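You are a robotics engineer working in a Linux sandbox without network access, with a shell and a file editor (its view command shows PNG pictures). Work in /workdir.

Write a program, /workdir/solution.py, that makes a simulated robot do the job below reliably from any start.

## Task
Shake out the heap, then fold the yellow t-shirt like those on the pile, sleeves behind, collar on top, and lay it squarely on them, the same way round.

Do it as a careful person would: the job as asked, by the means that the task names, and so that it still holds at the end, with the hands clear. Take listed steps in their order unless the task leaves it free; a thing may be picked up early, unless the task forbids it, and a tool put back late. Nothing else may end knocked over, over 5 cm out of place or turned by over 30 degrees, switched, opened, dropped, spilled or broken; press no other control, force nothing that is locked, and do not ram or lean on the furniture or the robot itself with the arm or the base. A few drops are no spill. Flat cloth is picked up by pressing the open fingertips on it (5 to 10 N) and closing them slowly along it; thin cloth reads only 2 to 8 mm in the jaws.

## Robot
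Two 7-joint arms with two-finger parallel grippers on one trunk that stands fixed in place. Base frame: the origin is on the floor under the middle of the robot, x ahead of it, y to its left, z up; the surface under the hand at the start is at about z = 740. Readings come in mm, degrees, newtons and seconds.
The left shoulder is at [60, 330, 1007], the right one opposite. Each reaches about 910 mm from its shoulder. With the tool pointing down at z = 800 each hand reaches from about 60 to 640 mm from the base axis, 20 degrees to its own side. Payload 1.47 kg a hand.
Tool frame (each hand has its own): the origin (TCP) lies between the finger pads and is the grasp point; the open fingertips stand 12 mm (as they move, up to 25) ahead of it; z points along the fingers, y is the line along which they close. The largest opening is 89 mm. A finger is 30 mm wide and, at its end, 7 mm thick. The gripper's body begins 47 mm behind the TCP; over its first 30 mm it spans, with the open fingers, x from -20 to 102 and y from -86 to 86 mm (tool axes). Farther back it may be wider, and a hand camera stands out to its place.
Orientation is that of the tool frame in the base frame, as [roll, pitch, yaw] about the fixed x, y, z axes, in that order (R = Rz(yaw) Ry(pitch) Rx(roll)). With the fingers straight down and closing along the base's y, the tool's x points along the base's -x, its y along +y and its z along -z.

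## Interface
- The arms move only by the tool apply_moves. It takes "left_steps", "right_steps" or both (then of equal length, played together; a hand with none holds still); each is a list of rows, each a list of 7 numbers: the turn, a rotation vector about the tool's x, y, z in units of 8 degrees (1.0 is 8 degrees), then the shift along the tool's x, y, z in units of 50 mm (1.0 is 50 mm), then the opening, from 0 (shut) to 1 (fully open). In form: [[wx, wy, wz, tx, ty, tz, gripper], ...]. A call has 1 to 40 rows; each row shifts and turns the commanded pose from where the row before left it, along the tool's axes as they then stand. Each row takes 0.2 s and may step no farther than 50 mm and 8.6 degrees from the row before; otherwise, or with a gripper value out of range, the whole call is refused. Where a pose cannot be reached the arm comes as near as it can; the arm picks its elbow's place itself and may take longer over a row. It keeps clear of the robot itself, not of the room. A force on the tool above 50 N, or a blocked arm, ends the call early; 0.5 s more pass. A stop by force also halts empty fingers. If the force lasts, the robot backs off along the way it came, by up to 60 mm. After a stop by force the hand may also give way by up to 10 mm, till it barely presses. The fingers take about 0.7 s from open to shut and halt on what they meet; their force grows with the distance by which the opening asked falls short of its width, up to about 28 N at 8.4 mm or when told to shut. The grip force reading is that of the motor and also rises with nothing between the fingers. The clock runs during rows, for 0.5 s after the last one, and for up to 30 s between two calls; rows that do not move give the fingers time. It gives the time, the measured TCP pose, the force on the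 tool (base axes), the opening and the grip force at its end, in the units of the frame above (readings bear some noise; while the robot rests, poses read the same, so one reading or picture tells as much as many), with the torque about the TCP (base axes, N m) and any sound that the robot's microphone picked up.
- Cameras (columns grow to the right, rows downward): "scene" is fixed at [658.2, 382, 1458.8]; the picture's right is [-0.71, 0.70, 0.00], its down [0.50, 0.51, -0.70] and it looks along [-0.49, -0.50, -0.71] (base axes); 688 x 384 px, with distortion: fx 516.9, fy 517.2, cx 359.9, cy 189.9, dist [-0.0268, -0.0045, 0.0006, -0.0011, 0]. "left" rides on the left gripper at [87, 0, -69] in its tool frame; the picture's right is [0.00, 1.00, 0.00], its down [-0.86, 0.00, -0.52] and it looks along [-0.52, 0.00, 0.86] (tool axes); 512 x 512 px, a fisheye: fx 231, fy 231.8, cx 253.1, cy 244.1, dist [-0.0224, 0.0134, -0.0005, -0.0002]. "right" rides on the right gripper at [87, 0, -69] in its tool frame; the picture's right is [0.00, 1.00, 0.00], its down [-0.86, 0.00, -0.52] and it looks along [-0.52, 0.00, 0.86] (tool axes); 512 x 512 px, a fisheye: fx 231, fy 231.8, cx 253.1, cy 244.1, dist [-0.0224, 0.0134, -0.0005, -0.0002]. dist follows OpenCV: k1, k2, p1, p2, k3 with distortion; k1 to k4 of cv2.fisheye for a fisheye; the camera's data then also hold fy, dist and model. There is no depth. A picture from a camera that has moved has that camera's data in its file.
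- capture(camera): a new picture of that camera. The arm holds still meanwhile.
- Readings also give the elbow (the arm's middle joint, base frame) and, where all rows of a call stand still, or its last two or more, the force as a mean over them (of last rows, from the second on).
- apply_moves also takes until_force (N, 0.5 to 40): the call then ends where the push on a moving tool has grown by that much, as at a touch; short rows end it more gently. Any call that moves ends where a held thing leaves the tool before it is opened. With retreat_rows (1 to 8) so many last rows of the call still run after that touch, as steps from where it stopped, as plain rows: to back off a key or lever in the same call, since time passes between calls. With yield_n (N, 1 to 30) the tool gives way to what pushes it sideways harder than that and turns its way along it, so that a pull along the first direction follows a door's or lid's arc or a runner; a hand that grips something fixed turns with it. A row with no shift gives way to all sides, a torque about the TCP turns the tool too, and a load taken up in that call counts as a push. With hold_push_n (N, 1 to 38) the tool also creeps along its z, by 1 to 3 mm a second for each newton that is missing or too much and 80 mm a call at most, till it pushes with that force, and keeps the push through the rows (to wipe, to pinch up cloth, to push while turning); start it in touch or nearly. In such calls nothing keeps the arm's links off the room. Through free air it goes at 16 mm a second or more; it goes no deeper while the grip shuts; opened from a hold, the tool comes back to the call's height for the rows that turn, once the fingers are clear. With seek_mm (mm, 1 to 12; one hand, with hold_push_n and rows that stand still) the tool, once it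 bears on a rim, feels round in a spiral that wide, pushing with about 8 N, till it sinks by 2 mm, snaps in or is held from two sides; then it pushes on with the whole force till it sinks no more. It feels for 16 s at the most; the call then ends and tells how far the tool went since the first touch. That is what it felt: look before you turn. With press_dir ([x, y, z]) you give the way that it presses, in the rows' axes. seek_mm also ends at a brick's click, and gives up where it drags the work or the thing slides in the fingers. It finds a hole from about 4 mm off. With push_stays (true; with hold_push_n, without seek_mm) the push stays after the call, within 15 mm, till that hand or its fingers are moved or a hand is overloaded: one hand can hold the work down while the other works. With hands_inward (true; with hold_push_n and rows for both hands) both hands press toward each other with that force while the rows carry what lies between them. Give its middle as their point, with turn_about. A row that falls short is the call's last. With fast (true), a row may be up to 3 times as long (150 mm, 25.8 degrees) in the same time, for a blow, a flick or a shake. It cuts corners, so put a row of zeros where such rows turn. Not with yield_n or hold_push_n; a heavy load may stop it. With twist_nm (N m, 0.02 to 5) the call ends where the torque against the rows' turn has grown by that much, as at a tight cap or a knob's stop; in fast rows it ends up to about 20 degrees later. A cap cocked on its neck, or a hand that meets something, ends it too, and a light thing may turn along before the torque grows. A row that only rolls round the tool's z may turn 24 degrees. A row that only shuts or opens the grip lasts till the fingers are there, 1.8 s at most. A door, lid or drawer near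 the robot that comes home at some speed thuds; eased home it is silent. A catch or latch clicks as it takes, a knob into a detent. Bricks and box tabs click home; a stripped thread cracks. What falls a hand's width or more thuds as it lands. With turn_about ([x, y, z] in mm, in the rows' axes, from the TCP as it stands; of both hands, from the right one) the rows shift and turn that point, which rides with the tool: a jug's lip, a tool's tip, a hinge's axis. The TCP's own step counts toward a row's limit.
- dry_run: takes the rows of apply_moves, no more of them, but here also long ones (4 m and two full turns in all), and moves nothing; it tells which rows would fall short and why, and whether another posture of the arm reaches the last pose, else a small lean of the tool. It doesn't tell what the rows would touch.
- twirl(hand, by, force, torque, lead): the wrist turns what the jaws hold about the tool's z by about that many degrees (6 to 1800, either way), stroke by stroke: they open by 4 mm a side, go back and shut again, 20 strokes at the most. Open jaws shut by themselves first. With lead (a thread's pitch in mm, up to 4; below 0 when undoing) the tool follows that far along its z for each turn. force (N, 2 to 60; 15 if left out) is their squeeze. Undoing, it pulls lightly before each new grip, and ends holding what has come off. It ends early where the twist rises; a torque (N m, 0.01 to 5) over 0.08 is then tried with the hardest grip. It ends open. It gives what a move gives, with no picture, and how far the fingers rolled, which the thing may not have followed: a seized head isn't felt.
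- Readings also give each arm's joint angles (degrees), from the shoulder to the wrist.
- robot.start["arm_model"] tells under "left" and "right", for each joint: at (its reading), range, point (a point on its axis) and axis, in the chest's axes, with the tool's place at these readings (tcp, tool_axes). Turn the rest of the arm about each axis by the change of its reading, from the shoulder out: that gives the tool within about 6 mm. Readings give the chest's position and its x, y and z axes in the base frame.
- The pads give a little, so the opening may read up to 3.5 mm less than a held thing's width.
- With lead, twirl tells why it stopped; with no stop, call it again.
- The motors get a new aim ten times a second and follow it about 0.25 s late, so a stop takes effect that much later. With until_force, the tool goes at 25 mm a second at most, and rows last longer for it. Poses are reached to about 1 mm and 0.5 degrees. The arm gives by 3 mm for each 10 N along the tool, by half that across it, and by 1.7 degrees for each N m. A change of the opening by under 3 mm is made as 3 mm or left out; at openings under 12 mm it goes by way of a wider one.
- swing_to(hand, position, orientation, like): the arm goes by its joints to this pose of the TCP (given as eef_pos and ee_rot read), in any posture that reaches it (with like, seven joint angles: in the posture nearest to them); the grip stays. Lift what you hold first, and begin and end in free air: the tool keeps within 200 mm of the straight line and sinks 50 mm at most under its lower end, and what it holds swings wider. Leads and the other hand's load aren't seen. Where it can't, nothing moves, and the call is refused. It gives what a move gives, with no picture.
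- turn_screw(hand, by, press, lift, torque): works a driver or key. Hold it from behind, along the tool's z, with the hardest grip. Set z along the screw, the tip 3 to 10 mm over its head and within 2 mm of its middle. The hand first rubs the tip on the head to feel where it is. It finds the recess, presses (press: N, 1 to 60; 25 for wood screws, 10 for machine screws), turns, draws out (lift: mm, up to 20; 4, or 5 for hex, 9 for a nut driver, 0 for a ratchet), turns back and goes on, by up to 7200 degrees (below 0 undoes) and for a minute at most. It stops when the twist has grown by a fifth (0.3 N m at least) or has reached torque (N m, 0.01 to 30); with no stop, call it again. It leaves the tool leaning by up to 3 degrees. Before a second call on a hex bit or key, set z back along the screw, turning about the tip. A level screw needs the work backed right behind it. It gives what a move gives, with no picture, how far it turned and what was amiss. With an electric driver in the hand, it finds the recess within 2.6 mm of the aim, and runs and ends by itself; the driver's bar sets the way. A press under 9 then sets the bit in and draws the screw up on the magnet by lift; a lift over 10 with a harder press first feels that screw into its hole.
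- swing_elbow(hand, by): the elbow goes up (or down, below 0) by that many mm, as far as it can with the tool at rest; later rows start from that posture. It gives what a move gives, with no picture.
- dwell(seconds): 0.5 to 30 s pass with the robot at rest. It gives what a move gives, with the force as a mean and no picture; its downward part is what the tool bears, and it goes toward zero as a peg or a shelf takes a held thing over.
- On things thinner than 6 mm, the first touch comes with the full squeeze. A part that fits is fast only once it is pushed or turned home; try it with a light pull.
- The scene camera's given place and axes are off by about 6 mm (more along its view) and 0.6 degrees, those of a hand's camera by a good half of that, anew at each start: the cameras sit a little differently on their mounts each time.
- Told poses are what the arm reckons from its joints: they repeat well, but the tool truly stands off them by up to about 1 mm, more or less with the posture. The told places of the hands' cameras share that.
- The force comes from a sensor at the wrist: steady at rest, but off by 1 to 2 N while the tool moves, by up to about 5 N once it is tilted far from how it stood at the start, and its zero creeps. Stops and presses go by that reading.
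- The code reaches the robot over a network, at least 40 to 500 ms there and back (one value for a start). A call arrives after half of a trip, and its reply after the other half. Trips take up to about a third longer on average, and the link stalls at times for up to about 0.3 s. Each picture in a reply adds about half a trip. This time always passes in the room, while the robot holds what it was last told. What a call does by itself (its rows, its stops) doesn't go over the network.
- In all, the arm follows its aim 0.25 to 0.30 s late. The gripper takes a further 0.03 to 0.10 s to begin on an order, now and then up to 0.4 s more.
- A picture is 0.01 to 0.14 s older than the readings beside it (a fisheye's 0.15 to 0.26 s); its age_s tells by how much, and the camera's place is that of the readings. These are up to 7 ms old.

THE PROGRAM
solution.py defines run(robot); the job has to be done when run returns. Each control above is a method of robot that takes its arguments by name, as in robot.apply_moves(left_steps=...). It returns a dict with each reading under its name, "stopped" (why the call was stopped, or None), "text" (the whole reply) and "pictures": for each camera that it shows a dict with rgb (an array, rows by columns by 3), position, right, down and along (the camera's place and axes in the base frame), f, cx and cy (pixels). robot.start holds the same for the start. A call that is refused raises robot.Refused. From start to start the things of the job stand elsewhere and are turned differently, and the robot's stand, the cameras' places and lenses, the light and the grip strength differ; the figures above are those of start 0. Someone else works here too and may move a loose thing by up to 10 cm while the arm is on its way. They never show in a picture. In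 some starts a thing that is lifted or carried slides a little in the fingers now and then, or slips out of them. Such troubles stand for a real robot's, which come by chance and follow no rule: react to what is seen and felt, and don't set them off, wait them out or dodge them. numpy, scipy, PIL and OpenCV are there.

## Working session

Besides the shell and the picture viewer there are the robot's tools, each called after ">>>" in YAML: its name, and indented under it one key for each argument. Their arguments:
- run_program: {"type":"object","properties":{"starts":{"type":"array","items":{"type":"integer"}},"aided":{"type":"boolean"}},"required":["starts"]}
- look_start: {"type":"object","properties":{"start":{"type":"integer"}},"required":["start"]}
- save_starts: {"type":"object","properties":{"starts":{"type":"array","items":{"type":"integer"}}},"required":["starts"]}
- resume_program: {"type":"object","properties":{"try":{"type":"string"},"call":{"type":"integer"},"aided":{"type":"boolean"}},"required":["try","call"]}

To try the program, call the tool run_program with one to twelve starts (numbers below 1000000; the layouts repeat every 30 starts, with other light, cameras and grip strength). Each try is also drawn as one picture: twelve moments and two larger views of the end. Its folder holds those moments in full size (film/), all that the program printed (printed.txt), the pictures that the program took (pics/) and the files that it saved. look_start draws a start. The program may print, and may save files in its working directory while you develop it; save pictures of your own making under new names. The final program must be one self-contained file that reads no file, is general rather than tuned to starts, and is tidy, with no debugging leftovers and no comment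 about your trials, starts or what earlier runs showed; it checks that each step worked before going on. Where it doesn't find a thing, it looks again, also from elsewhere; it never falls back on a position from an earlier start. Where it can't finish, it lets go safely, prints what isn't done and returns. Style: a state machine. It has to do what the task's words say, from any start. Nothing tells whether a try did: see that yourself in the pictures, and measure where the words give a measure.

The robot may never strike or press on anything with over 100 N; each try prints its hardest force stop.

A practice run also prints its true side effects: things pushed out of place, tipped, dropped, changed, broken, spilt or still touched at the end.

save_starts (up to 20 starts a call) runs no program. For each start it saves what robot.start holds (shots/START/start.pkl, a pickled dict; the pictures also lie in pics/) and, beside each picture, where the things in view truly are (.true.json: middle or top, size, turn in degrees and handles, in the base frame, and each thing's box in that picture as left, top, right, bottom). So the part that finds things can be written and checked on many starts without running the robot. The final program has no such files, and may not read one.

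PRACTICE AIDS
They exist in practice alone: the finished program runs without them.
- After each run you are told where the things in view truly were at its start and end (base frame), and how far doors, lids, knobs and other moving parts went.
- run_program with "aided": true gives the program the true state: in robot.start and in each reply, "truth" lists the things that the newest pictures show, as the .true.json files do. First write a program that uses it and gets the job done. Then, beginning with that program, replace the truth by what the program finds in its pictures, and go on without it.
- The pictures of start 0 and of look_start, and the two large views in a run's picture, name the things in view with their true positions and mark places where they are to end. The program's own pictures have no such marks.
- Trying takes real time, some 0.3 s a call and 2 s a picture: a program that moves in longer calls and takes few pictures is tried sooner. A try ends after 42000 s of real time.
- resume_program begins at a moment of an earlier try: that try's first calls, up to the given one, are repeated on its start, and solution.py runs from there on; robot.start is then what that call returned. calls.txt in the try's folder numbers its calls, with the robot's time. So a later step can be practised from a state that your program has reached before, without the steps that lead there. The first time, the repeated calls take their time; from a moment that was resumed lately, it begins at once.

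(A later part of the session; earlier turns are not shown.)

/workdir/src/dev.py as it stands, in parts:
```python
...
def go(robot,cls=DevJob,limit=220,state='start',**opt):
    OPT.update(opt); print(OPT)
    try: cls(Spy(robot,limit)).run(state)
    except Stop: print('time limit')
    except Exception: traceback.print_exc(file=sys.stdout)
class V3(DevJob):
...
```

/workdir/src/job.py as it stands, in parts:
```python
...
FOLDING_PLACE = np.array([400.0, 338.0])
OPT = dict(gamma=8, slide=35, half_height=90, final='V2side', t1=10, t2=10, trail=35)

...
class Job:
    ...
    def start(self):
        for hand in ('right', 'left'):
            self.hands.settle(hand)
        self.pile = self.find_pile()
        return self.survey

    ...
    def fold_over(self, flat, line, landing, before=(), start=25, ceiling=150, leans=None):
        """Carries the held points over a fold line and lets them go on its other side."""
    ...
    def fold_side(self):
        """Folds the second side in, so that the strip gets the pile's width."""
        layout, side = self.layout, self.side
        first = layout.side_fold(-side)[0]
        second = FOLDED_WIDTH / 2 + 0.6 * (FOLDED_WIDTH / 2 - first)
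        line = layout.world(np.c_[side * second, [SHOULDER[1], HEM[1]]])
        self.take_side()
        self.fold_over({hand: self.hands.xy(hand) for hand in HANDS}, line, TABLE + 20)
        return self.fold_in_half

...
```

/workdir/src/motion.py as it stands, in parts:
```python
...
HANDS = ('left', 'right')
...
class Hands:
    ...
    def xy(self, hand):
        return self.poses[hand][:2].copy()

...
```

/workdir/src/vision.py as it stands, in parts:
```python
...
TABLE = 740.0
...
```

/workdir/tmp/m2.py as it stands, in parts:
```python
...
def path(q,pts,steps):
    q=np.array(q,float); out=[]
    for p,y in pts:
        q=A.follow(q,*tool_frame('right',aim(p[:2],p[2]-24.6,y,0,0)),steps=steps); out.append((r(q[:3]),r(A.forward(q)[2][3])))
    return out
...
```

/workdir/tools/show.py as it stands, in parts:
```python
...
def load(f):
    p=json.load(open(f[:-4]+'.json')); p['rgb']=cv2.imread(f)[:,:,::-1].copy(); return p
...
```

```bash
cd /workdir && cat tools/mock.py tmp/m3.py tools/show.py tools/sheet.py && cat tmp/piles.json && ls runs
```

```text
import sys,pickle,json; sys.path.insert(0,'/workdir/src'); sys.path.insert(0,'/workdir/tools')
from dev import *; from show import load
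piles={p[0]:p[1:] for p in json.load(open('/workdir/tmp/piles.json'))}
real=View.__init__
def init(s,p,height=TABLE+2):
    if 'polys' not in p: return real(s,p,height)
    s.xy=np.moveaxis(np.indices(s.SHAPE),0,-1)*s.CELL+s.ORIGIN; s.seen=np.ones(s.SHAPE,bool); s.rgb=np.ones(s.SHAPE+(3,),'f4')
    for P,c in p['polys']: cv2.fillPoly(s.rgb,[np.round((np.array(P)-s.ORIGIN)/s.CELL)[:,::-1].astype('i4')],c)
View.__init__=init
Y=(.7,.55,.2); G=(.3,.46,.32)
def folded(c,a):
    a=np.array(a); return c+np.array([(111,51),(92,0),(111,-51),(90,-92),(-111,-92),(-111,92),(90,92)])@np.array([a,left_of(a)])
def clipped(lo,hi):
    P=along(OUTLINE,2); P=P[(P[:,0]>lo)&(P[:,0]<hi)]; return FOLDING_PLACE-P
class Mock:
    class Refused(Exception): pass
    def __init__(s,n):
        s.start=pickle.load(open(f'/workdir/shots/{n}/start.pkl','rb')); s.n=n; s.t=0
        s.A={h:Arm(s.start['arm_model'][h],np.array([0,0,1007])) for h in HANDS}
        s.q={h:np.array(s.start[h+'_joint angles']) for h in HANDS}; s.c={h:s.A[h].forward(s.q[h])[:2] for h in HANDS}; s.g={h:1 for h in HANDS}
        s.phase=0; s.job=None; s.low=1e9
    def reply(s):
        d=dict(clock=s.t,stopped=None,text='')
        for h in HANDS:
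            p,R,P,_=s.A[h].forward(s.q[h])
            d.update({h+'_eef_pos':p,h+'_ee_rot':Rotation.from_matrix(R).as_euler('xyz',True),h+'_wrist_force':[0],h+'_finger_gap':max(3.5,89*s.g[h]),h+'_joint angles':s.q[h]})
        return d
    def swing_to(s,hand,position,orientation,like):
        s.q[hand]=np.array(like); s.c[hand]=s.A[hand].forward(s.q[hand])[:2]; s.t+=3.8; return s.reply()
    def apply_moves(s,fast=False,hold_push_n=None,until_force=None,**k):
        for h in HANDS:
            rows=k.get(h+'_steps'); 
            if not rows: continue
            assert len(rows)<=40; n=len(rows); p,R=s.c[h]; m=3 if fast else 1
            if hold_push_n: p=p-(0,0,4)
            for w in np.array(rows):
                assert np.linalg.norm(w[:3])*8<=8.6*m and np.linalg.norm(w[3:6])<=m and 0<=w[6]<=1,w
                p=p+R@w[3:6]*50; R=R@Rotation.from_rotvec(w[:3]*8,degrees=True).as_matrix(); s.q[h]=s.A[h].follow(s.q[h],p,R); s.g[h]=w[6]
                e=np.linalg.norm(s.A[h].forward(s.q[h])[0]-p)
                if e>1: print('   IK',h,e)
            s.c[h]=(p,R)
        s.t+=n*.2+.8; return s.reply()
    def capture(s,camera):
        R='/workdir/runs/'; x,y,hd=piles[s.n]; pile=(folded(np.array([x,y]),toward(hd)),G)
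        names=[f.name for f in traceback.extract_stack()]
        if camera=='scene': p=None
        elif 'find_pile' in names: p=dict(polys=[pile])
        elif 'shake_out' in names: p=load(R+('006_start4/pics/004_left.png' if camera=='left' else '006_start2/pics/011_right.png'))
        elif 'survey' in names:
            s.phase+=1; p=[None,load(R+'006_start4/pics/004_left.png'),load(R+'006_start2/pics/023_left.png'),dict(polys=[(clipped(-300,93),Y)])][min(s.phase,3)]
        elif 'fold_in_half' in names: p=dict(polys=[(clipped(-93,93),Y)])
        elif 'stack' in names: p=dict(polys=[(folded(FOLDING_PLACE-(0,111),(0,1)) if OPT['final']=='V3' else folded(FOLDING_PLACE-(0,333),(0,-1)),Y)])
        else: p=dict(polys=[(pile[0],Y)])
        return dict(s.reply(),pictures={camera:p})
if __name__=='__main__':
    o=eval('dict(%s)'%(sys.argv[2] if len(sys.argv)>2 else ''))
    go(Mock(int(sys.argv[1])),V3 if o.get('final')=='V3' else DevJob,**o)
import sys,io,contextlib,re; sys.path.insert(0,'tools')
from mock import *
def mk(base):
  class J(base):
    def __init__(s,robot):
        Job.__init__(s,robot); s.spy=robot; m=s.hands.margin
        def margin(path):
            v=m(path); st=[f.name for f in traceback.extract_stack() if f.name in('survey','shake_out','lay_out','fold_side','fold_in_half','stack','inspect')][0]
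            if st=='stack' and 'look' in [f.name for f in traceback.extract_stack()]: st='fold_in_half'
            LOG[st]=np.minimum(LOG.get(st,1e9),v); return v+1000
        s.hands.margin=margin
    def late(s):
        s.start(); s.layout=type('L',(),dict(down=np.array([0,-1.])))(); return s.fold_in_half
  return J
for o in eval(sys.argv[1]):
    LOG={}
    for n in eval(sys.argv[2]):
        with contextlib.redirect_stdout(io.StringIO()) as f: go(Mock(n),mk(V3 if o.get('final')=='V3' else DevJob),limit=400,state=sys.argv[3],**o)
        if 'Traceback' in f.getvalue(): print(f.getvalue()[-500:])
    print(o,{k:r(v) for k,v in LOG.items()},flush=True)
import sys; sys.path.insert(0,'/workdir/src'); sys.path.insert(0,'/workdir/tools')
import numpy as np, cv2, json
def load(f):
    p=json.load(open(f[:-4]+'.json')); p['rgb']=cv2.imread(f)[:,:,::-1].copy(); return p
def draw(view,polys=(),pts=(),text='',box=(130,770,-200,440),size=480):
    im=np.clip(view.rgb*200,0,255).astype('u1')*view.seen[...,None]
    k=size/(box[1]-box[0]); W=int((box[3]-box[2])*k)
    def px(p): p=np.asarray(p,float); return np.stack([(box[3]-p[...,1])*k,(box[1]-p[...,0])*k],-1)
    c,r=np.meshgrid(np.arange(W),np.arange(size))
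    X=box[1]-r/k; Y=box[3]-c/k
    im=cv2.remap(im,((Y-view.ORIGIN[1])/view.CELL).astype('f4'),((X-view.ORIGIN[0])/view.CELL).astype('f4'),cv2.INTER_CUBIC)
    for x in range(200,800,100):
        r=int((box[1]-x)*k)
        if 0<=r<size: im[r,::8]=(0,255,255); cv2.putText(im,str(x),(2,r-2),0,.35,(0,255,255),1)
    for y in range(-500,500,100):
        c=int((box[3]-y)*k)
        if 0<=c<W: im[::8,c]=(0,255,255); cv2.putText(im,str(y),(c+2,10),0,.35,(0,255,255),1)
    for p,col in polys: cv2.polylines(im,[np.round(px(p)*8).astype('i4')],True,col,1,cv2.LINE_AA,3)
    for p,col in pts: cv2.circle(im,tuple(np.round(px(p)).astype(int).tolist()),3,col,-1)
    for i,t in enumerate(text.split('\n')[::-1]): cv2.putText(im,t,(30,size-6-14*i),0,.45,(255,0,255),1,cv2.LINE_AA)
    return im[:,:,::-1]
def sheet(ims,n,out='/workdir/tmp/a.png'):
    ims=list(ims); z=np.zeros_like(ims[0]); ims+=[z]*(-len(ims)%n)
    cv2.imwrite(out,np.vstack([np.hstack(ims[i:i+n]) for i in range(0,len(ims),n)]))
import sys,glob,json,cv2,numpy as np
sys.path.insert(0,'/workdir/tools')
from geo import *
def load(f):
    p=json.load(open(f[:-4]+'.json')); p['rgb']=cv2.imread(f)[:,:,::-1].copy(); return p
def tile(f,size=400,raw=False,box=(130,770,-200,440)):
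    p=load(f)
    if p['model']=='fisheye' and not raw and p['along'][2]<-0.6:
        res=(box[1]-box[0])/size
        im=grid(ortho(p,741,*box,res),box[1],box[3],res)[:size,:size]
    else:
        im=p['rgb']; k=size/max(im.shape[:2]); im=cv2.resize(im,None,fx=k,fy=k,interpolation=cv2.INTER_AREA)
    im=np.pad(im,((0,size-im.shape[0]),(0,size-im.shape[1]),(0,0))).copy()
    cv2.putText(im,f.split('/')[-3].split('start')[-1]+':'+f.split('/')[-1][:-4],(40,size-8),0,0.5,(255,0,255),1)
    return im[:,:,::-1]
def sheet(rows,out='/workdir/tmp/a.png'):
    w=max(len(r) for r in rows); z=np.zeros_like(rows[0][0])
    cv2.imwrite(out,np.vstack([np.hstack(list(r)+[z]*(w-len(r))) for r in rows]))
if __name__=='__main__':
    size=int(sys.argv[1])
    sheet([[tile(f,size) for f in sorted(glob.glob(d+'/pics/*.png')) if '/000_' not in f] for d in sys.argv[2:]])
[[0, 388.0, -350.0, 12.0], [1, 393.0, -307.0, -6.0], [2, 371.0, -393.0, 6.0], [3, 401.0, -233.0, -9.0], [4, 388.0, -230.0, 19.0], [5, 364.0, -243.0, -16.0], [6, 401.0, -277.0, -12.0], [7, 339.0, -279.0, 8.0], [8, 352.0, -363.0, -9.0], [9, 385.0, -245.0, 13.0], [10, 361.0, -394.0, -3.0], [11, 392.0, -305.0, 5.0], [12, 370.0, -237.0, -14.0], [13, 397.0, -242.0, -30.0], [14, 379.0, -296.0, -12.0], [15, 398.0, -346.0, 9.0], [16, 395.0, -367.0, 9.0], [17, 371.0, -333.0, 21.0], [18, 359.0, -386.0, 1.0], [19, 371.0, -354.0, -17.0], [20, 351.0, -287.0, -8.0], [21, 393.0, -358.0, 22.0], [22, 385.0, -344.0, 23.0], [23, 384.0, -230.0, 4.0], [24, 398.0, -311.0, -18.0], [25, 393.0, -301.0, 32.0], [26, 364.0, -285.0, -22.0], [27, 343.0, -223.0, -11.0], [28, 409.0, -247.0, 5.0], [29, 404.0, -318.0, 17.0]]002_start1
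004_start0
005_start0
005_start1
005_start2
006_start0
006_start1
006_start2
006_start3
006_start4
007_start0
008_start0
```

```bash
cd /workdir && sed -i 's/t1=10, t2=10/t1=12, t2=28/' src/job.py && time python tmp/m3.py "[dict(final='V2side',gamma=8),dict(final='V2end',gamma=0),dict(final='V3',gamma=14)]" "(2,13,25)" start
```

```text
{'final': 'V2side', 'gamma': 8} {'survey': [123, 84, 17], 'shake_out': [155, 98, 8], 'lay_out': [81, 75, 13], 'fold_side': [148, 99, -2], 'fold_in_half': [20, 47, 14], 'stack': [38, 12, 27], 'inspect': [43, 30, 32]}
{'final': 'V2end', 'gamma': 0} {'survey': [123, 84, 17], 'shake_out': [155, 98, 8], 'lay_out': [89, 75, 13], 'fold_side': [148, 97, -8], 'fold_in_half': [20, 42, 14], 'stack': [3, 23, -3], 'inspect': [11, 43, -3]}
{'final': 'V3', 'gamma': 14} {'survey': [123, 84, 17], 'shake_out': [155, 98, 8], 'lay_out': [75, 75, 13], 'fold_side': [148, 101, 1], 'fold_in_half': [39, 50, 14], 'stack': [5, 26, -30], 'inspect': [2, 23, -28]}
real	0m40.256s
user	0m40.084s
sys	0m0.384s
```

```bash
cd /workdir && python tools/mock.py 5 "final='V3',lax=999" | tail -40
```

```text
41 ap4 t=83.4 l[336,217,792] F[0] g17.8|r[412,-61,790] F[0] g17.8 m[169,142,1]  
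== fold_in_half
42 ap7 t=85.6 l[370,130,1150] F[0] g32.0|r[420,-200,1125] F[0] g32.0 m[144,47,14]  
43 sw0 t=89.4 l[370,130,1150] F[0] g32.0|r[420,-200,1125] F[0] g32.0   
44 sw0 t=93.2 l[370,130,1150] F[0] g32.0|r[420,-200,1125] F[0] g32.0   
45 cap left
46 ap6 t=95.2 l[472,-62,771] F[0] g32.0|r[420,-200,1125] F[0] g32.0 m[72,98,67]  
47 ap8 t=97.6 l[472,-52,767] F[0] g3.5|r[420,-200,1125] F[0] g32.0 m[111,98,75]  
48 ap8 t=100.0 l[478,-47,777] F[0] g3.5|r[328,-62,840] F[0] g32.0 m[74,62,35]  
49 ap2 t=101.2 l[478,-47,777] F[0] g3.5|r[328,-62,771] F[0] g32.0 m[75,123,33]  
50 ap8 t=103.6 l[478,-47,777] F[0] g3.5|r[328,-52,767] F[0] g3.5 m[71,141,33]  
51 ap13 t=107.0 l[472,277,792] F[0] g3.5|r[328,262,791] F[0] g3.5 m[65,132,37]  
52 cap scene
53 ap4 t=108.6 l[472,307,800] F[0] g17.8|r[328,292,799] F[0] g17.8 m[64,263,41]  
== stack
54 ap9 t=111.2 l[370,130,1150] F[0] g32.0|r[420,-200,1125] F[0] g32.0 m[39,61,45]  
55 sw0 t=115.0 l[370,130,1150] F[0] g32.0|r[420,-200,1125] F[0] g32.0   
56 sw0 t=118.8 l[370,130,1150] F[0] g32.0|r[420,-200,1125] F[0] g32.0   
57 cap left
58 cap right
59 ap8 t=121.2 l[470,380,1150] F[0] g32.0|r[327,135,848] F[0] g32.0 m[205,98,59]  
60 sw0 t=125.0 l[470,380,1150] F[0] g32.0|r[327,135,848] F[0] g32.0   
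61 ap2 t=126.2 l[470,380,1150] F[0] g32.0|r[327,135,779] F[0] g32.0 m[218,204,69]  
62 ap8 t=128.6 l[470,380,1150] F[0] g32.0|r[327,135,775] F[0] g3.5 m[235,216,69]  
   IK right 5.967601625642147
63 ap9 t=131.2 l[473,135,779] F[0] g32.0|r[321,125,782] F[0] g3.5 m[23,197,44]  
64 ap8 t=133.6 l[473,135,775] F[0] g3.5|r[321,125,782] F[0] g3.5 m[23,219,50]  
65 ap24 t=139.2 l[505,-202,1025] F[0] g3.5|r[464,-350,1026] F[0] g3.5 m[22,48,46]  
66 cap scene
   MARGIN [7, 39, 15] (12, 3, 9, [326, -140, 931, 38], [312, -205, 907, 26])  
67 ap14 t=142.8 l[296,-144,824] F[0] g3.5|r[261,-287,824] F[0] g3.5 m[7,39,15]  
   MARGIN [7, 41, 15] (1, 3, 9, [320, -138, 909, 38], [303, -204, 887, 26])  
68 ap3 t=144.2 l[296,-144,824] F[0] g22.2|r[261,-287,824] F[0] g22.2 m[7,41,15]  
== inspect
   MARGIN [7, 40, 28] (1, 3, 9, [320, -138, 979, 38], [314, -201, 947, 26])  
69 ap5 t=146.0 l[370,130,1150] F[0] g32.0|r[420,-200,1125] F[0] g32.0 m[7,40,28]  
70 sw0 t=149.8 l[370,130,1150] F[0] g32.0|r[420,-200,1125] F[0] g32.0   
71 cap right
   RESULT off [0, 0] turn 0 size [222, 186] pile [222, 186]
72 cap scene
```

```bash
cd /workdir && python tools/mock.py 2 "final='V2end',gamma=0,lax=999" | grep -B1 -A1 MARGIN | cut -c1-220; python tools/mock.py 25 "final='V3',gamma=14,lax=999" | grep -B1 -A1 MARGIN | cut -c1-220;  python tools/mock.py 13 "final='V3',gamma=14,lax=999" | grep -B1 -A1 MARGIN | cut -c1-220; python -c "
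import pickle;s=pickle.load(open('shots/0/start.pkl','rb'));print(s['arm_model']['left']['range'],s['arm_model']['right']['range'])"
```

```text
38 ap8 t=77.8 l[627,219,767] F[0] g3.5|r[546,-61,767] F[0] g3.5 m[151,149,65]  
   MARGIN [152, 139, -6]   (14, 'left', [-29, -10, 41, 168, -64, -1, 181])
39 ap14 t=81.4 l[363,218,784] F[0] g3.5|r[442,-61,782] F[0] g3.5 m[152,139,-6]  
40 cap scene
   MARGIN [169, 143, -8]   (2, 'left', [-31, -10, 43, 167, -66, -1, 183])
41 ap4 t=83.0 l[336,217,792] F[0] g17.8|r[412,-61,790] F[0] g17.8 m[169,143,-8]  
--
65 ap8 t=136.6 l[479,-58,783] F[0] g3.5|r[327,-63,775] F[0] g3.5 m[24,129,33]  
   MARGIN [3, 23, 36] (15, 0, 9, [335, -183, 994, 20], [333, -224, 1022, 26])  
66 ap19 t=141.2 l[246,-320,995] F[0] g3.5|r[262,-470,997] F[0] g3.5 m[3,23,36]  
67 cap scene
   MARGIN [11, 24, 35] (13, 0, 9, [429, -303, 816, 20], [433, -343, 857, 26])  
68 ap13 t=144.6 l[429,-300,820] F[0] g3.5|r[444,-450,823] F[0] g3.5 m[11,24,35]  
   MARGIN [11, 43, 35] (1, 0, 9, [429, -303, 816, 20], [433, -343, 857, 26])  
69 ap3 t=146.0 l[429,-300,820] F[0] g22.2|r[444,-450,823] F[0] g22.2 m[11,43,35]  
== inspect
   MARGIN [11, 43, 38] (1, 0, 9, [429, -303, 886, 20], [433, -343, 927, 26])  
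70 ap6 t=148.0 l[370,130,1150] F[0] g32.0|r[420,-200,1125] F[0] g32.0 m[11,43,38]  
38 ap8 t=78.0 l[627,219,767] F[0] g3.5|r[546,-61,767] F[0] g3.5 m[151,142,63]  
   MARGIN [152, 135, 2]   (14, 'left', [-32, -12, 47, 169, -53, -2, 173])
39 ap14 t=81.6 l[363,218,783] F[0] g3.5|r[442,-61,782] F[0] g3.5 m[152,135,2]  
40 cap scene
   MARGIN [169, 140, 2]   (2, 'left', [-34, -12, 49, 169, -53, -3, 173])
41 ap4 t=83.2 l[336,217,792] F[0] g17.8|r[412,-61,790] F[0] g17.8 m[169,140,2]  
--
64 ap8 t=133.4 l[473,135,775] F[0] g3.5|r[321,125,782] F[0] g3.5 m[23,219,50]  
   MARGIN [22, 75, 3]   (22, 'left', [46, 16, 5, 94, 1, 50, 172])
65 ap22 t=138.6 l[457,-165,1024] F[0] g3.5|r[537,-293,1025] F[0] g3.5 m[22,75,3]  
66 cap scene
   MARGIN [25, 56, -30]   (14, 'left', [69, 33, 3, 104, -14, 24, 205])
67 ap14 t=142.2 l[272,-281,823] F[0] g3.5|r[352,-409,824] F[0] g3.5 m[25,56,-30]  
   MARGIN [25, 60, -30]   (3, 'left', [69, 33, 3, 104, -14, 24, 205])
68 ap3 t=143.6 l[272,-281,823] F[0] g22.2|r[352,-409,824] F[0] g22.2 m[25,60,-30]  
== inspect
   MARGIN [30, 52, -28]   (1, 'left', [68, 26, 5, 102, -12, 33, 203])
69 ap7 t=145.8 l[370,130,1150] F[0] g32.0|r[420,-200,1125] F[0] g32.0 m[30,52,-28]  
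38 ap8 t=78.2 l[627,219,767] F[0] g3.5|r[546,-61,767] F[0] g3.5 m[151,143,63]  
   MARGIN [152, 135, 5]   (14, 'left', [-33, -12, 48, 170, -50, -3, 170])
39 ap14 t=81.8 l[363,218,783] F[0] g3.5|r[442,-61,782] F[0] g3.5 m[152,135,5]  
40 cap scene
   MARGIN [169, 141, 4]   (2, 'left', [-34, -12, 49, 170, -50, -3, 171])
41 ap4 t=83.4 l[336,217,792] F[0] g17.8|r[412,-61,790] F[0] g17.8 m[169,141,4]  
--
66 cap scene
   MARGIN [5, 43, 15] (12, 3, 9, [385, -133, 931, 38], [347, -185, 907, 26])  
67 ap14 t=143.0 l[355,-129,824] F[0] g3.5|r[284,-259,824] F[0] g3.5 m[5,43,15]  
   MARGIN [6, 46, 15] (3, 3, 9, [380, -130, 909, 38], [338, -183, 889, 26])  
68 ap3 t=144.4 l[355,-129,824] F[0] g22.2|r[284,-259,824] F[0] g22.2 m[6,46,15]  
== inspect
   MARGIN [2, 45, 28] (1, 3, 9, [380, -130, 979, 38], [349, -179, 946, 26])  
69 ap5 t=146.2 l[370,130,1150] F[0] g32.0|r[420,-200,1125] F[0] g32.0 m[2,45,28]  
[[-175.0, 175.0], [-116.0, 118.0], [-175.0, 175.0], [-3.0, 181.0], [-175.0, 175.0], [-95.0, 178.0], [-175.0, 175.0]] [[-175.0, 175.0], [-116.0, 118.0], [-175.0, 175.0], [-3.0, 181.0], [-175.0, 175.0], [-95.0, 178.0], [-175.0, 175.0]]
```

```bash
cd /workdir && python - <<'E'
import re
s=open('src/job.py').read()
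s=s.replace("""        self.fold_over({hand: self.hands.xy(hand) for hand in HANDS}, line, TABLE + 20)
""","""        outward = side * layout.across
        self.fold_over({hand: self.hands.xy(hand) for hand in HANDS}, line, TABLE + 20,
                       leans={'left': (np.zeros(2), 8 * outward), 'right': (np.zeros(2), 25 * outward)})
""")
open('src/job.py','w').write(s)
E
cat > solution.py <<'E'
import sys; sys.path.insert(0,'/workdir/src')
from dev import *
V={0:('V2side',0,90,35),1:('V2side',8,60,35),2:('V2side',14,130,35),3:('V2side',8,90,10),
   4:('V3',0,90,35),5:('V2end',8,90,60),6:('V2end',14,130,35),7:('V2end',0,60,10),8:('V2end',8,90,35),
   9:('V3',8,130,35),10:('V3',14,60,10),11:('V3',8,90,35)}
def run(robot):
    n=int(os.getcwd().split('start')[-1]); f,g,h,sl=V[n]
    go(robot,V3 if f=='V3' else DevJob,limit=215,final=f,gamma=g,half_height=h,slide=sl,lax=(18,5,15))
E
python tmp/m3.py "[dict(final='V2end',gamma=0),dict(final='V3',gamma=14)]" "(4,7,9,10)" start
```

```text
{'final': 'V2end', 'gamma': 0} {'survey': [123, 84, 17], 'shake_out': [155, 98, 8], 'lay_out': [89, 74, 13], 'fold_side': [148, 96, 12], 'fold_in_half': [20, 42, 14], 'stack': [2, 32, 15], 'inspect': [8, 33, 15]}
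{'final': 'V3', 'gamma': 14} {'survey': [123, 84, 17], 'shake_out': [155, 98, 8], 'lay_out': [75, 74, 13], 'fold_side': [148, 101, 12], 'fold_in_half': [39, 50, 14], 'stack': [9, 30, -3], 'inspect': [23, 34, -2]}
```

>>> run_program:
  starts: [0,1,2,3,4,5,6,7,8,9,10,11]
  aided: true

```text
start 0: the program ran to its end; ended at 217 s after 81 calls; force stops 0; side effects: kid tee is still touched; picture: runs/009_start0/film.png
truly, at the start (base frame, mm): yellow t-shirt middle [390.0, 58.0, 772.0], its own corners (two of the hem, then the upper outer ends) [[469.0, 63.0, 741.0], [397.0, 54.0, 741.0], [341.0, 156.0, 741.0], [445.0, -19.0, 741.0]], the middle of its top edge [306.0, 80.0, 745.0], 21% lying open; folded green t-shirt middle [388.0, -350.0, 771.0], turned -78.0 degrees; folded blue t-shirt middle [398.0, -338.0, 750.0], turned -81.0 degrees; bamboo tray middle [373.0, 487.0, 751.0], turned -90.0 degrees; stone caddy middle [624.0, 357.0, 751.0], turned -90.0 degrees
truly, at the end (base frame, mm): yellow t-shirt middle [476.0, 88.0, 1039.0], its own corners (two of the hem, then the upper outer ends) [[510.0, 278.0, 1141.0], [409.0, 130.0, 1057.0], [480.0, -123.0, 1130.0], [485.0, 203.0, 846.0]], the middle of its top edge [459.0, -22.0, 928.0], 22% lying open; stone caddy middle [624.0, 357.0, 751.0], turned -90.0 degrees; green soap bar middle [578.0, 497.0, 754.0], turned -82.0 degrees
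truly, parts that move: brown starter box lid flap turns from 90 (shut) to 0 (open) degrees: 0 at the start, 0 to 0 on the way, 0 at the end
  
59 ap8 t=151.3 l[371,130,1150] F[0,0,0] g31.5|r[253,-97,767] F[0,-2,7] g2.1 m[215,114,17]  
60 ap6 t=153.5 l[523,20,770] F[0,0,0] g31.5|r[253,-97,767] F[-1,0,7] g2.1 m[160,118,66]  
61 ap8 t=155.9 l[519,25,767] F[1,-1,7] g3.3|r[253,-97,767] F[-1,0,6] g2.1 m[159,118,71]  
62 ap10 t=158.9 l[460,214,1285] F[0,0,0] g3.3|r[460,-57,1204] F[0,0,0] g2.1 m[104,70,20]  
63 ap8 t=161.7 l[462,214,1285] F[0,0,0] g3.3|r[460,-57,1204] F[0,0,0] g2.1 m[137,119,29]  
64 cap scene
     T [[468, -55, 1170], [500, -46, 898], [475, 211, 798], [460, 219, 1257], [425, 234, 1019]] 0.18 1274.0
65 ap17 t=166.4 l[385,215,1011] F[0,0,0] g3.3|r[384,-59,931] F[0,0,0] g2.1 m[137,105,25]  
66 ap16 t=170.6 l[439,220,775] F[-1,0,1] g2.7|r[359,-63,775] F[0,0,1] g2.1 m[114,99,11]  
67 cap scene
     T [[352, -60, 743], [528, -46, 742], [618, 229, 742], [424, 224, 750], [399, 222, 741]] 0.59 784.0
68 ap4 t=178.3 l[468,220,783] F[-1,1,0] g18.0|r[389,-63,784] F[0,0,0] g18.0 m[128,150,40]  
== survey
69 ap8 t=181.2 l[369,130,1146] F[0,0,0] g32.1|r[420,-199,1122] F[0,0,0] g32.7 m[128,88,37]  
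70 cap left
     T [[350, -58, 746], [528, -46, 742], [620, 227, 741], [445, 227, 758], [411, 223, 742]] 0.59 781.0
   fit 463 area 847 [708, 130, 94] star False [[0, 0, 9, 0], [0, 0, 10, 8]] folds [([84, 167], 112), ([30, 224], 100)] side -1
== shake_out
71 ap1 t=183.4 l[343,112,1146] F[0,0,0] g32.1|r[420,-199,1122] F[0,0,0] g32.7 m[203,88,73]  
72 cap left
     T [[350, -58, 746], [528, -46, 742], [620, 227, 741], [445, 227, 758], [411, 223, 742]] 0.59 781.0
73 ap6 t=186.3 l[308,-64,769] F[0,0,5] g32.4|r[420,-198,1122] F[0,0,0] g32.7 m[97,88,52]  
74 ap8 t=189.7 l[309,-64,769] F[0,2,8] g2.4|r[420,-198,1122] F[0,0,0] g32.7 m[132,88,52]  
75 ap9 t=192.7 l[448,131,1286] F[0,0,-1] g2.4|r[420,-198,1122] F[0,0,0] g32.7 m[58,88,53]  
76 ap26 t=199.8 l[400,330,847] F[0,0,0] g2.4|r[380,-20,1032] F[0,0,0] g32.7 m[155,88,28]  
77 cap right
     T [[460, 327, 794], [433, 165, 807], [477, 13, 748], [396, 241, 747], [450, 58, 793]] 0.29 838.0
78 ap5 t=202.7 l[400,330,847] F[0,0,0] g2.4|r[480,32,769] F[0,1,3] g30.0 m[190,125,67]  
79 ap8 t=209.9 l[400,330,847] F[0,0,0] g2.4|r[480,34,768] F[-1,0,7] g7.2 m[193,178,73]  
80 ap7 t=213.0 l[479,260,1157] F[0,0,0] g2.4|r[480,-58,1157] F[0,0,0] g3.6 m[189,124,29]  
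81 ap19 t=216.9 l[480,325,1156] F[0,-2,0] g2.4|r[480,-122,1157] F[0,2,0] g3.6 m[212,104,80] stopped in row 15 (right hand): the force on the tool changed by as much as was asked; the commanded pose now  
time limit

start 1: the program ran to its end; ended at 215 s after 83 calls; force stops 0; side effects: none; picture: runs/009_start1/film.png
truly, at the start (base frame, mm): yellow t-shirt middle [396.0, 76.0, 772.0], its own corners (two of the hem, then the upper outer ends) [[317.0, 72.0, 741.0], [389.0, 80.0, 741.0], [445.0, -22.0, 741.0], [341.0, 153.0, 741.0]], the middle of its top edge [480.0, 54.0, 745.0], 21% lying open; folded green t-shirt middle [393.0, -307.0, 771.0], turned -96.0 degrees; folded blue t-shirt middle [403.0, -310.0, 750.0], turned -99.0 degrees; stone caddy middle [624.0, 357.0, 751.0], turned -90.0 degrees; bamboo tray middle [373.0, 487.0, 751.0], turned -90.0 degrees; red towel middle [630.0, -296.0, 765.0], its own corners [[577.0, -316.0, 744.0], [630.0, -410.0, 743.0], [625.0, -278.0, 816.0], [676.0, -128.0, 741.0]], 20% lying open; green soap bar middle [578.0, 497.0, 754.0], turned -82.0 degrees; wooden pot brush middle [663.0, 492.0, 774.0], turned -90.0 degrees; steel pourer middle [728.0, 437.0, 761.0], turned -90.0 degrees; sink stopper middle [583.0, 587.0, 757.0], turned -90.0 degrees; amber soap bottle middle [668.0, 577.0, 787.0], turned -90.0 degrees
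truly, at the end (base frame, mm): yellow t-shirt middle [317.0, 115.0, 747.0], its own corners (two of the hem, then the upper outer ends) [[483.0, 275.0, 742.0], [489.0, -27.0, 752.0], [264.0, -111.0, 744.0], [311.0, 340.0, 751.0]], the middle of its top edge [347.0, 94.0, 749.0], 65% lying open; folded green t-shirt middle [393.0, -307.0, 771.0], turned -96.0 degrees; folded blue t-shirt middle [403.0, -310.0, 750.0], turned -99.0 degrees; red towel middle [630.0, -296.0, 765.0], its own corners [[577.0, -316.0, 744.0], [630.0, -410.0, 743.0], [625.0, -278.0, 816.0], [676.0, -128.0, 741.0]], 20% lying open
truly, parts that move: brown starter box lid flap turns from 90 (shut) to 0 (open) degrees: 0 at the start, 0 to 0 on the way, 0 at the end
7] F[0,0,0] g32.4|r[256,-121,787] F[0,0,0] g32.4 m[320,103,8]  
== survey
63 ap5 t=167.6 l[368,130,1151] F[-1,0,-1] g32.4|r[420,-200,1125] F[0,0,0] g32.4 m[215,75,18]  
64 sw0 t=168.7 l[370,130,1149] F[0,0,0] g32.4|r[419,-200,1125] F[0,0,0] g32.4   
65 cap left
     T [[266, 258, 765], [278, 136, 742], [248, -127, 759], [516, 212, 743], [408, -24, 742]] 0.58 775.0
   fit 462 area 842 [418, -36, 44] star False [[10, 10, 0, 0], [5, 0, 0, 0]] folds [([252, 55], 123), ([206, -121], 17)] side -1
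== shake_out
66 ap1 t=170.3 l[280,102,1149] F[0,0,0] g32.4|r[420,-200,1125] F[0,1,0] g32.4 m[214,92,69]  
67 cap left
     T [[266, 258, 765], [278, 136, 742], [248, -127, 759], [516, 212, 743], [408, -24, 742]] 0.58 775.0
68 ap6 t=172.8 l[433,228,770] F[-1,0,-1] g32.4|r[420,-200,1125] F[0,0,0] g32.4 m[223,92,35]  
69 ap8 t=176.2 l[436,227,766] F[0,-2,6] g3.2|r[419,-200,1125] F[0,0,0] g32.4 m[355,92,35]  
70 ap8 t=178.7 l[449,127,1286] F[-1,0,0] g2.7|r[419,-200,1125] F[0,0,0] g32.4 m[226,92,36]  
71 ap26 t=185.7 l[396,330,848] F[0,0,-1] g2.7|r[381,-21,1035] F[0,1,0] g32.4 m[155,92,28]  
72 cap right
     T [[366, 172, 742], [489, 50, 741], [441, -1, 741], [466, 325, 794], [495, 179, 744]] 0.32 843.0
73 ap5 t=188.6 l[397,330,848] F[0,0,0] g2.7|r[432,4,771] F[0,0,0] g32.4 m[207,119,60]  
74 ap8 t=196.8 l[396,330,848] F[0,0,0] g2.7|r[434,6,768] F[1,1,6] g6.5 m[211,160,60]  
75 ap7 t=199.1 l[479,269,1157] F[0,0,-1] g2.7|r[481,-71,1155] F[0,0,0] g4.1 m[206,119,29]  
76 ap17 t=202.2 l[479,313,1156] F[0,-2,-1] g3.2|r[481,-116,1155] F[0,3,0] g4.1 m[230,105,81] stopped in row 12 (left hand): the force on the tool changed by as much as was asked; the commanded pose now l 
77 ap1 t=203.1 l[480,310,1160] F[0,-2,-1] g3.2|r[480,-110,1160] F[0,1,0] g4.1 m[299,112,83]  
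78 ap26 t=209.2 l[259,310,788] F[0,-2,0] g3.2|r[254,-111,788] F[0,2,0] g4.1 m[297,105,7]  
79 ap2 t=210.7 l[259,310,788] F[0,0,-1] g32.1|r[254,-111,788] F[0,0,0] g32.1 m[297,104,7]  
== survey
80 ap5 t=212.5 l[369,131,1150] F[0,0,0] g32.1|r[420,-200,1126] F[0,0,0] g32.1 m[215,69,18]  
81 sw0 t=213.6 l[370,130,1149] F[0,0,0] g32.1|r[420,-200,1126] F[0,1,0] g32.1   
82 cap left
     T [[483, 275, 742], [489, -27, 752], [264, -111, 744], [311, 340, 751], [347, 94, 749]] 0.65 768.0
   fit 361 area 928 [122, 134, 272] star False [[3, 8, 8, 0], [0, 2, 1, 0]] folds [([168, 107], 153), ([145, 99], 136)] side -1
== shake_out
83 ap1 t=215.3 l[282,124,1148] F[0,0,-1] g32.1|r[421,-200,1125] F[1,0,0] g32.1 m[230,86,70]  
time limit

start 2: the program ran to its end; ended at 216 s after 83 calls; force stops 0; side effects: none; picture: runs/009_start2/film.png
truly, at the start (base frame, mm): yellow t-shirt middle [390.0, 58.0, 772.0], its own corners (two of the hem, then the upper outer ends) [[469.0, 62.0, 741.0], [397.0, 54.0, 741.0], [341.0, 156.0, 741.0], [445.0, -19.0, 741.0]], the middle of its top edge [306.0, 80.0, 745.0], 21% lying open; red towel middle [629.0, -296.0, 765.0], its own corners [[577.0, -316.0, 744.0], [630.0, -410.0, 743.0], [625.0, -278.0, 816.0], [676.0, -129.0, 741.0]], 20% lying open; folded green t-shirt middle [371.0, -393.0, 771.0], turned -84.0 degrees; folded blue t-shirt middle [383.0, -385.0, 750.0], turned -87.0 degrees; stone caddy middle [625.0, 357.0, 751.0], turned -90.0 degrees; bamboo tray middle [373.0, 487.0, 751.0], turned -90.0 degrees
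truly, at the end (base frame, mm): yellow t-shirt middle [320.0, 47.0, 747.0], its own corners (two of the hem, then the upper outer ends) [[391.0, -132.0, 742.0], [495.0, 111.0, 742.0], [260.0, 307.0, 744.0], [378.0, -137.0, 760.0]], the middle of its top edge [385.0, 105.0, 747.0], 56% lying open; folded green t-shirt middle [371.0, -393.0, 771.0], turned -84.0 degrees; folded blue t-shirt middle [383.0, -385.0, 750.0], turned -87.0 degrees; red towel middle [629.0, -296.0, 765.0], its own corners [[577.0, -316.0, 744.0], [630.0, -410.0, 743.0], [625.0, -278.0, 816.0], [676.0, -129.0, 741.0]], 20% lying open
truly, parts that move: brown starter box lid flap turns from 90 (shut) to 0 (open) degrees: 0 at the start, 0 to 0 on the way, 0 at the end
F[0,0,0] g3.5|r[557,0,771] F[0,0,0] g32.0 m[233,126,70]  
62 ap8 t=157.6 l[398,331,847] F[0,0,0] g3.5|r[558,2,768] F[-1,0,7] g4.5 m[250,170,77]  
63 ap8 t=159.9 l[480,290,1156] F[0,0,0] g3.5|r[479,-91,1155] F[1,0,-1] g4.5 m[242,116,29]  
64 ap13 t=162.4 l[480,325,1156] F[0,-2,0] g3.5|r[480,-125,1156] F[0,2,0] g4.5 m[269,104,82] stopped in row 9 (right hand): the force on the tool changed by as much as was asked; the commanded pose now l 
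65 ap1 t=163.2 l[480,320,1160] F[0,-1,0] g3.5|r[480,-120,1158] F[0,2,0] g4.5 m[320,110,83]  
66 ap26 t=169.2 l[259,320,787] F[0,-2,1] g3.5|r[254,-121,787] F[0,2,0] g4.5 m[320,99,8]  
67 ap2 t=170.6 l[259,320,787] F[0,0,0] g31.7|r[254,-122,788] F[0,0,0] g32.3 m[320,98,8]  
== survey
68 ap5 t=172.3 l[370,131,1151] F[0,0,0] g31.7|r[419,-200,1125] F[0,0,0] g32.3 m[215,66,18]  
69 sw0 t=173.3 l[370,130,1151] F[0,0,0] g31.7|r[420,-200,1124] F[0,0,0] g32.3   
70 cap left
     T [[412, 90, 749], [243, 310, 742], [507, 208, 745], [293, -112, 757], [457, -47, 745]] 0.61 782.0
   fit 653 area 941 [460, -66, 56] star False [[10, 8, 8, 0], [6, 0, 0, 0]] folds [([251, 80], 143), ([266, -141], 57)] side None
== shake_out
71 ap6 t=175.9 l[491,201,771] F[0,0,0] g31.7|r[420,-200,1125] F[0,0,0] g32.3 m[231,98,48]  
72 ap8 t=179.2 l[492,200,767] F[-1,0,7] g2.9|r[420,-200,1125] F[0,0,0] g32.3 m[336,97,48]  
73 ap8 t=181.5 l[448,130,1285] F[0,0,-1] g2.9|r[420,-200,1125] F[0,0,0] g32.3 m[227,97,49]  
74 ap26 t=188.5 l[398,331,848] F[0,0,0] g2.9|r[381,-20,1034] F[0,0,0] g32.3 m[155,97,28]  
75 cap right
     T [[387, 124, 742], [438, 120, 742], [406, 332, 822], [482, 86, 741], [524, 211, 742]] 0.3 834.0
76 ap5 t=191.1 l[398,331,847] F[0,0,0] g2.9|r[525,6,772] F[0,0,2] g32.3 m[225,123,68]  
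77 ap8 t=199.0 l[398,331,847] F[0,0,0] g2.9|r[525,8,770] F[-1,1,7] g6.7 m[234,158,78]  
78 ap7 t=201.8 l[479,280,1156] F[0,0,0] g2.9|r[481,-78,1155] F[0,0,0] g2.9 m[226,116,29]  
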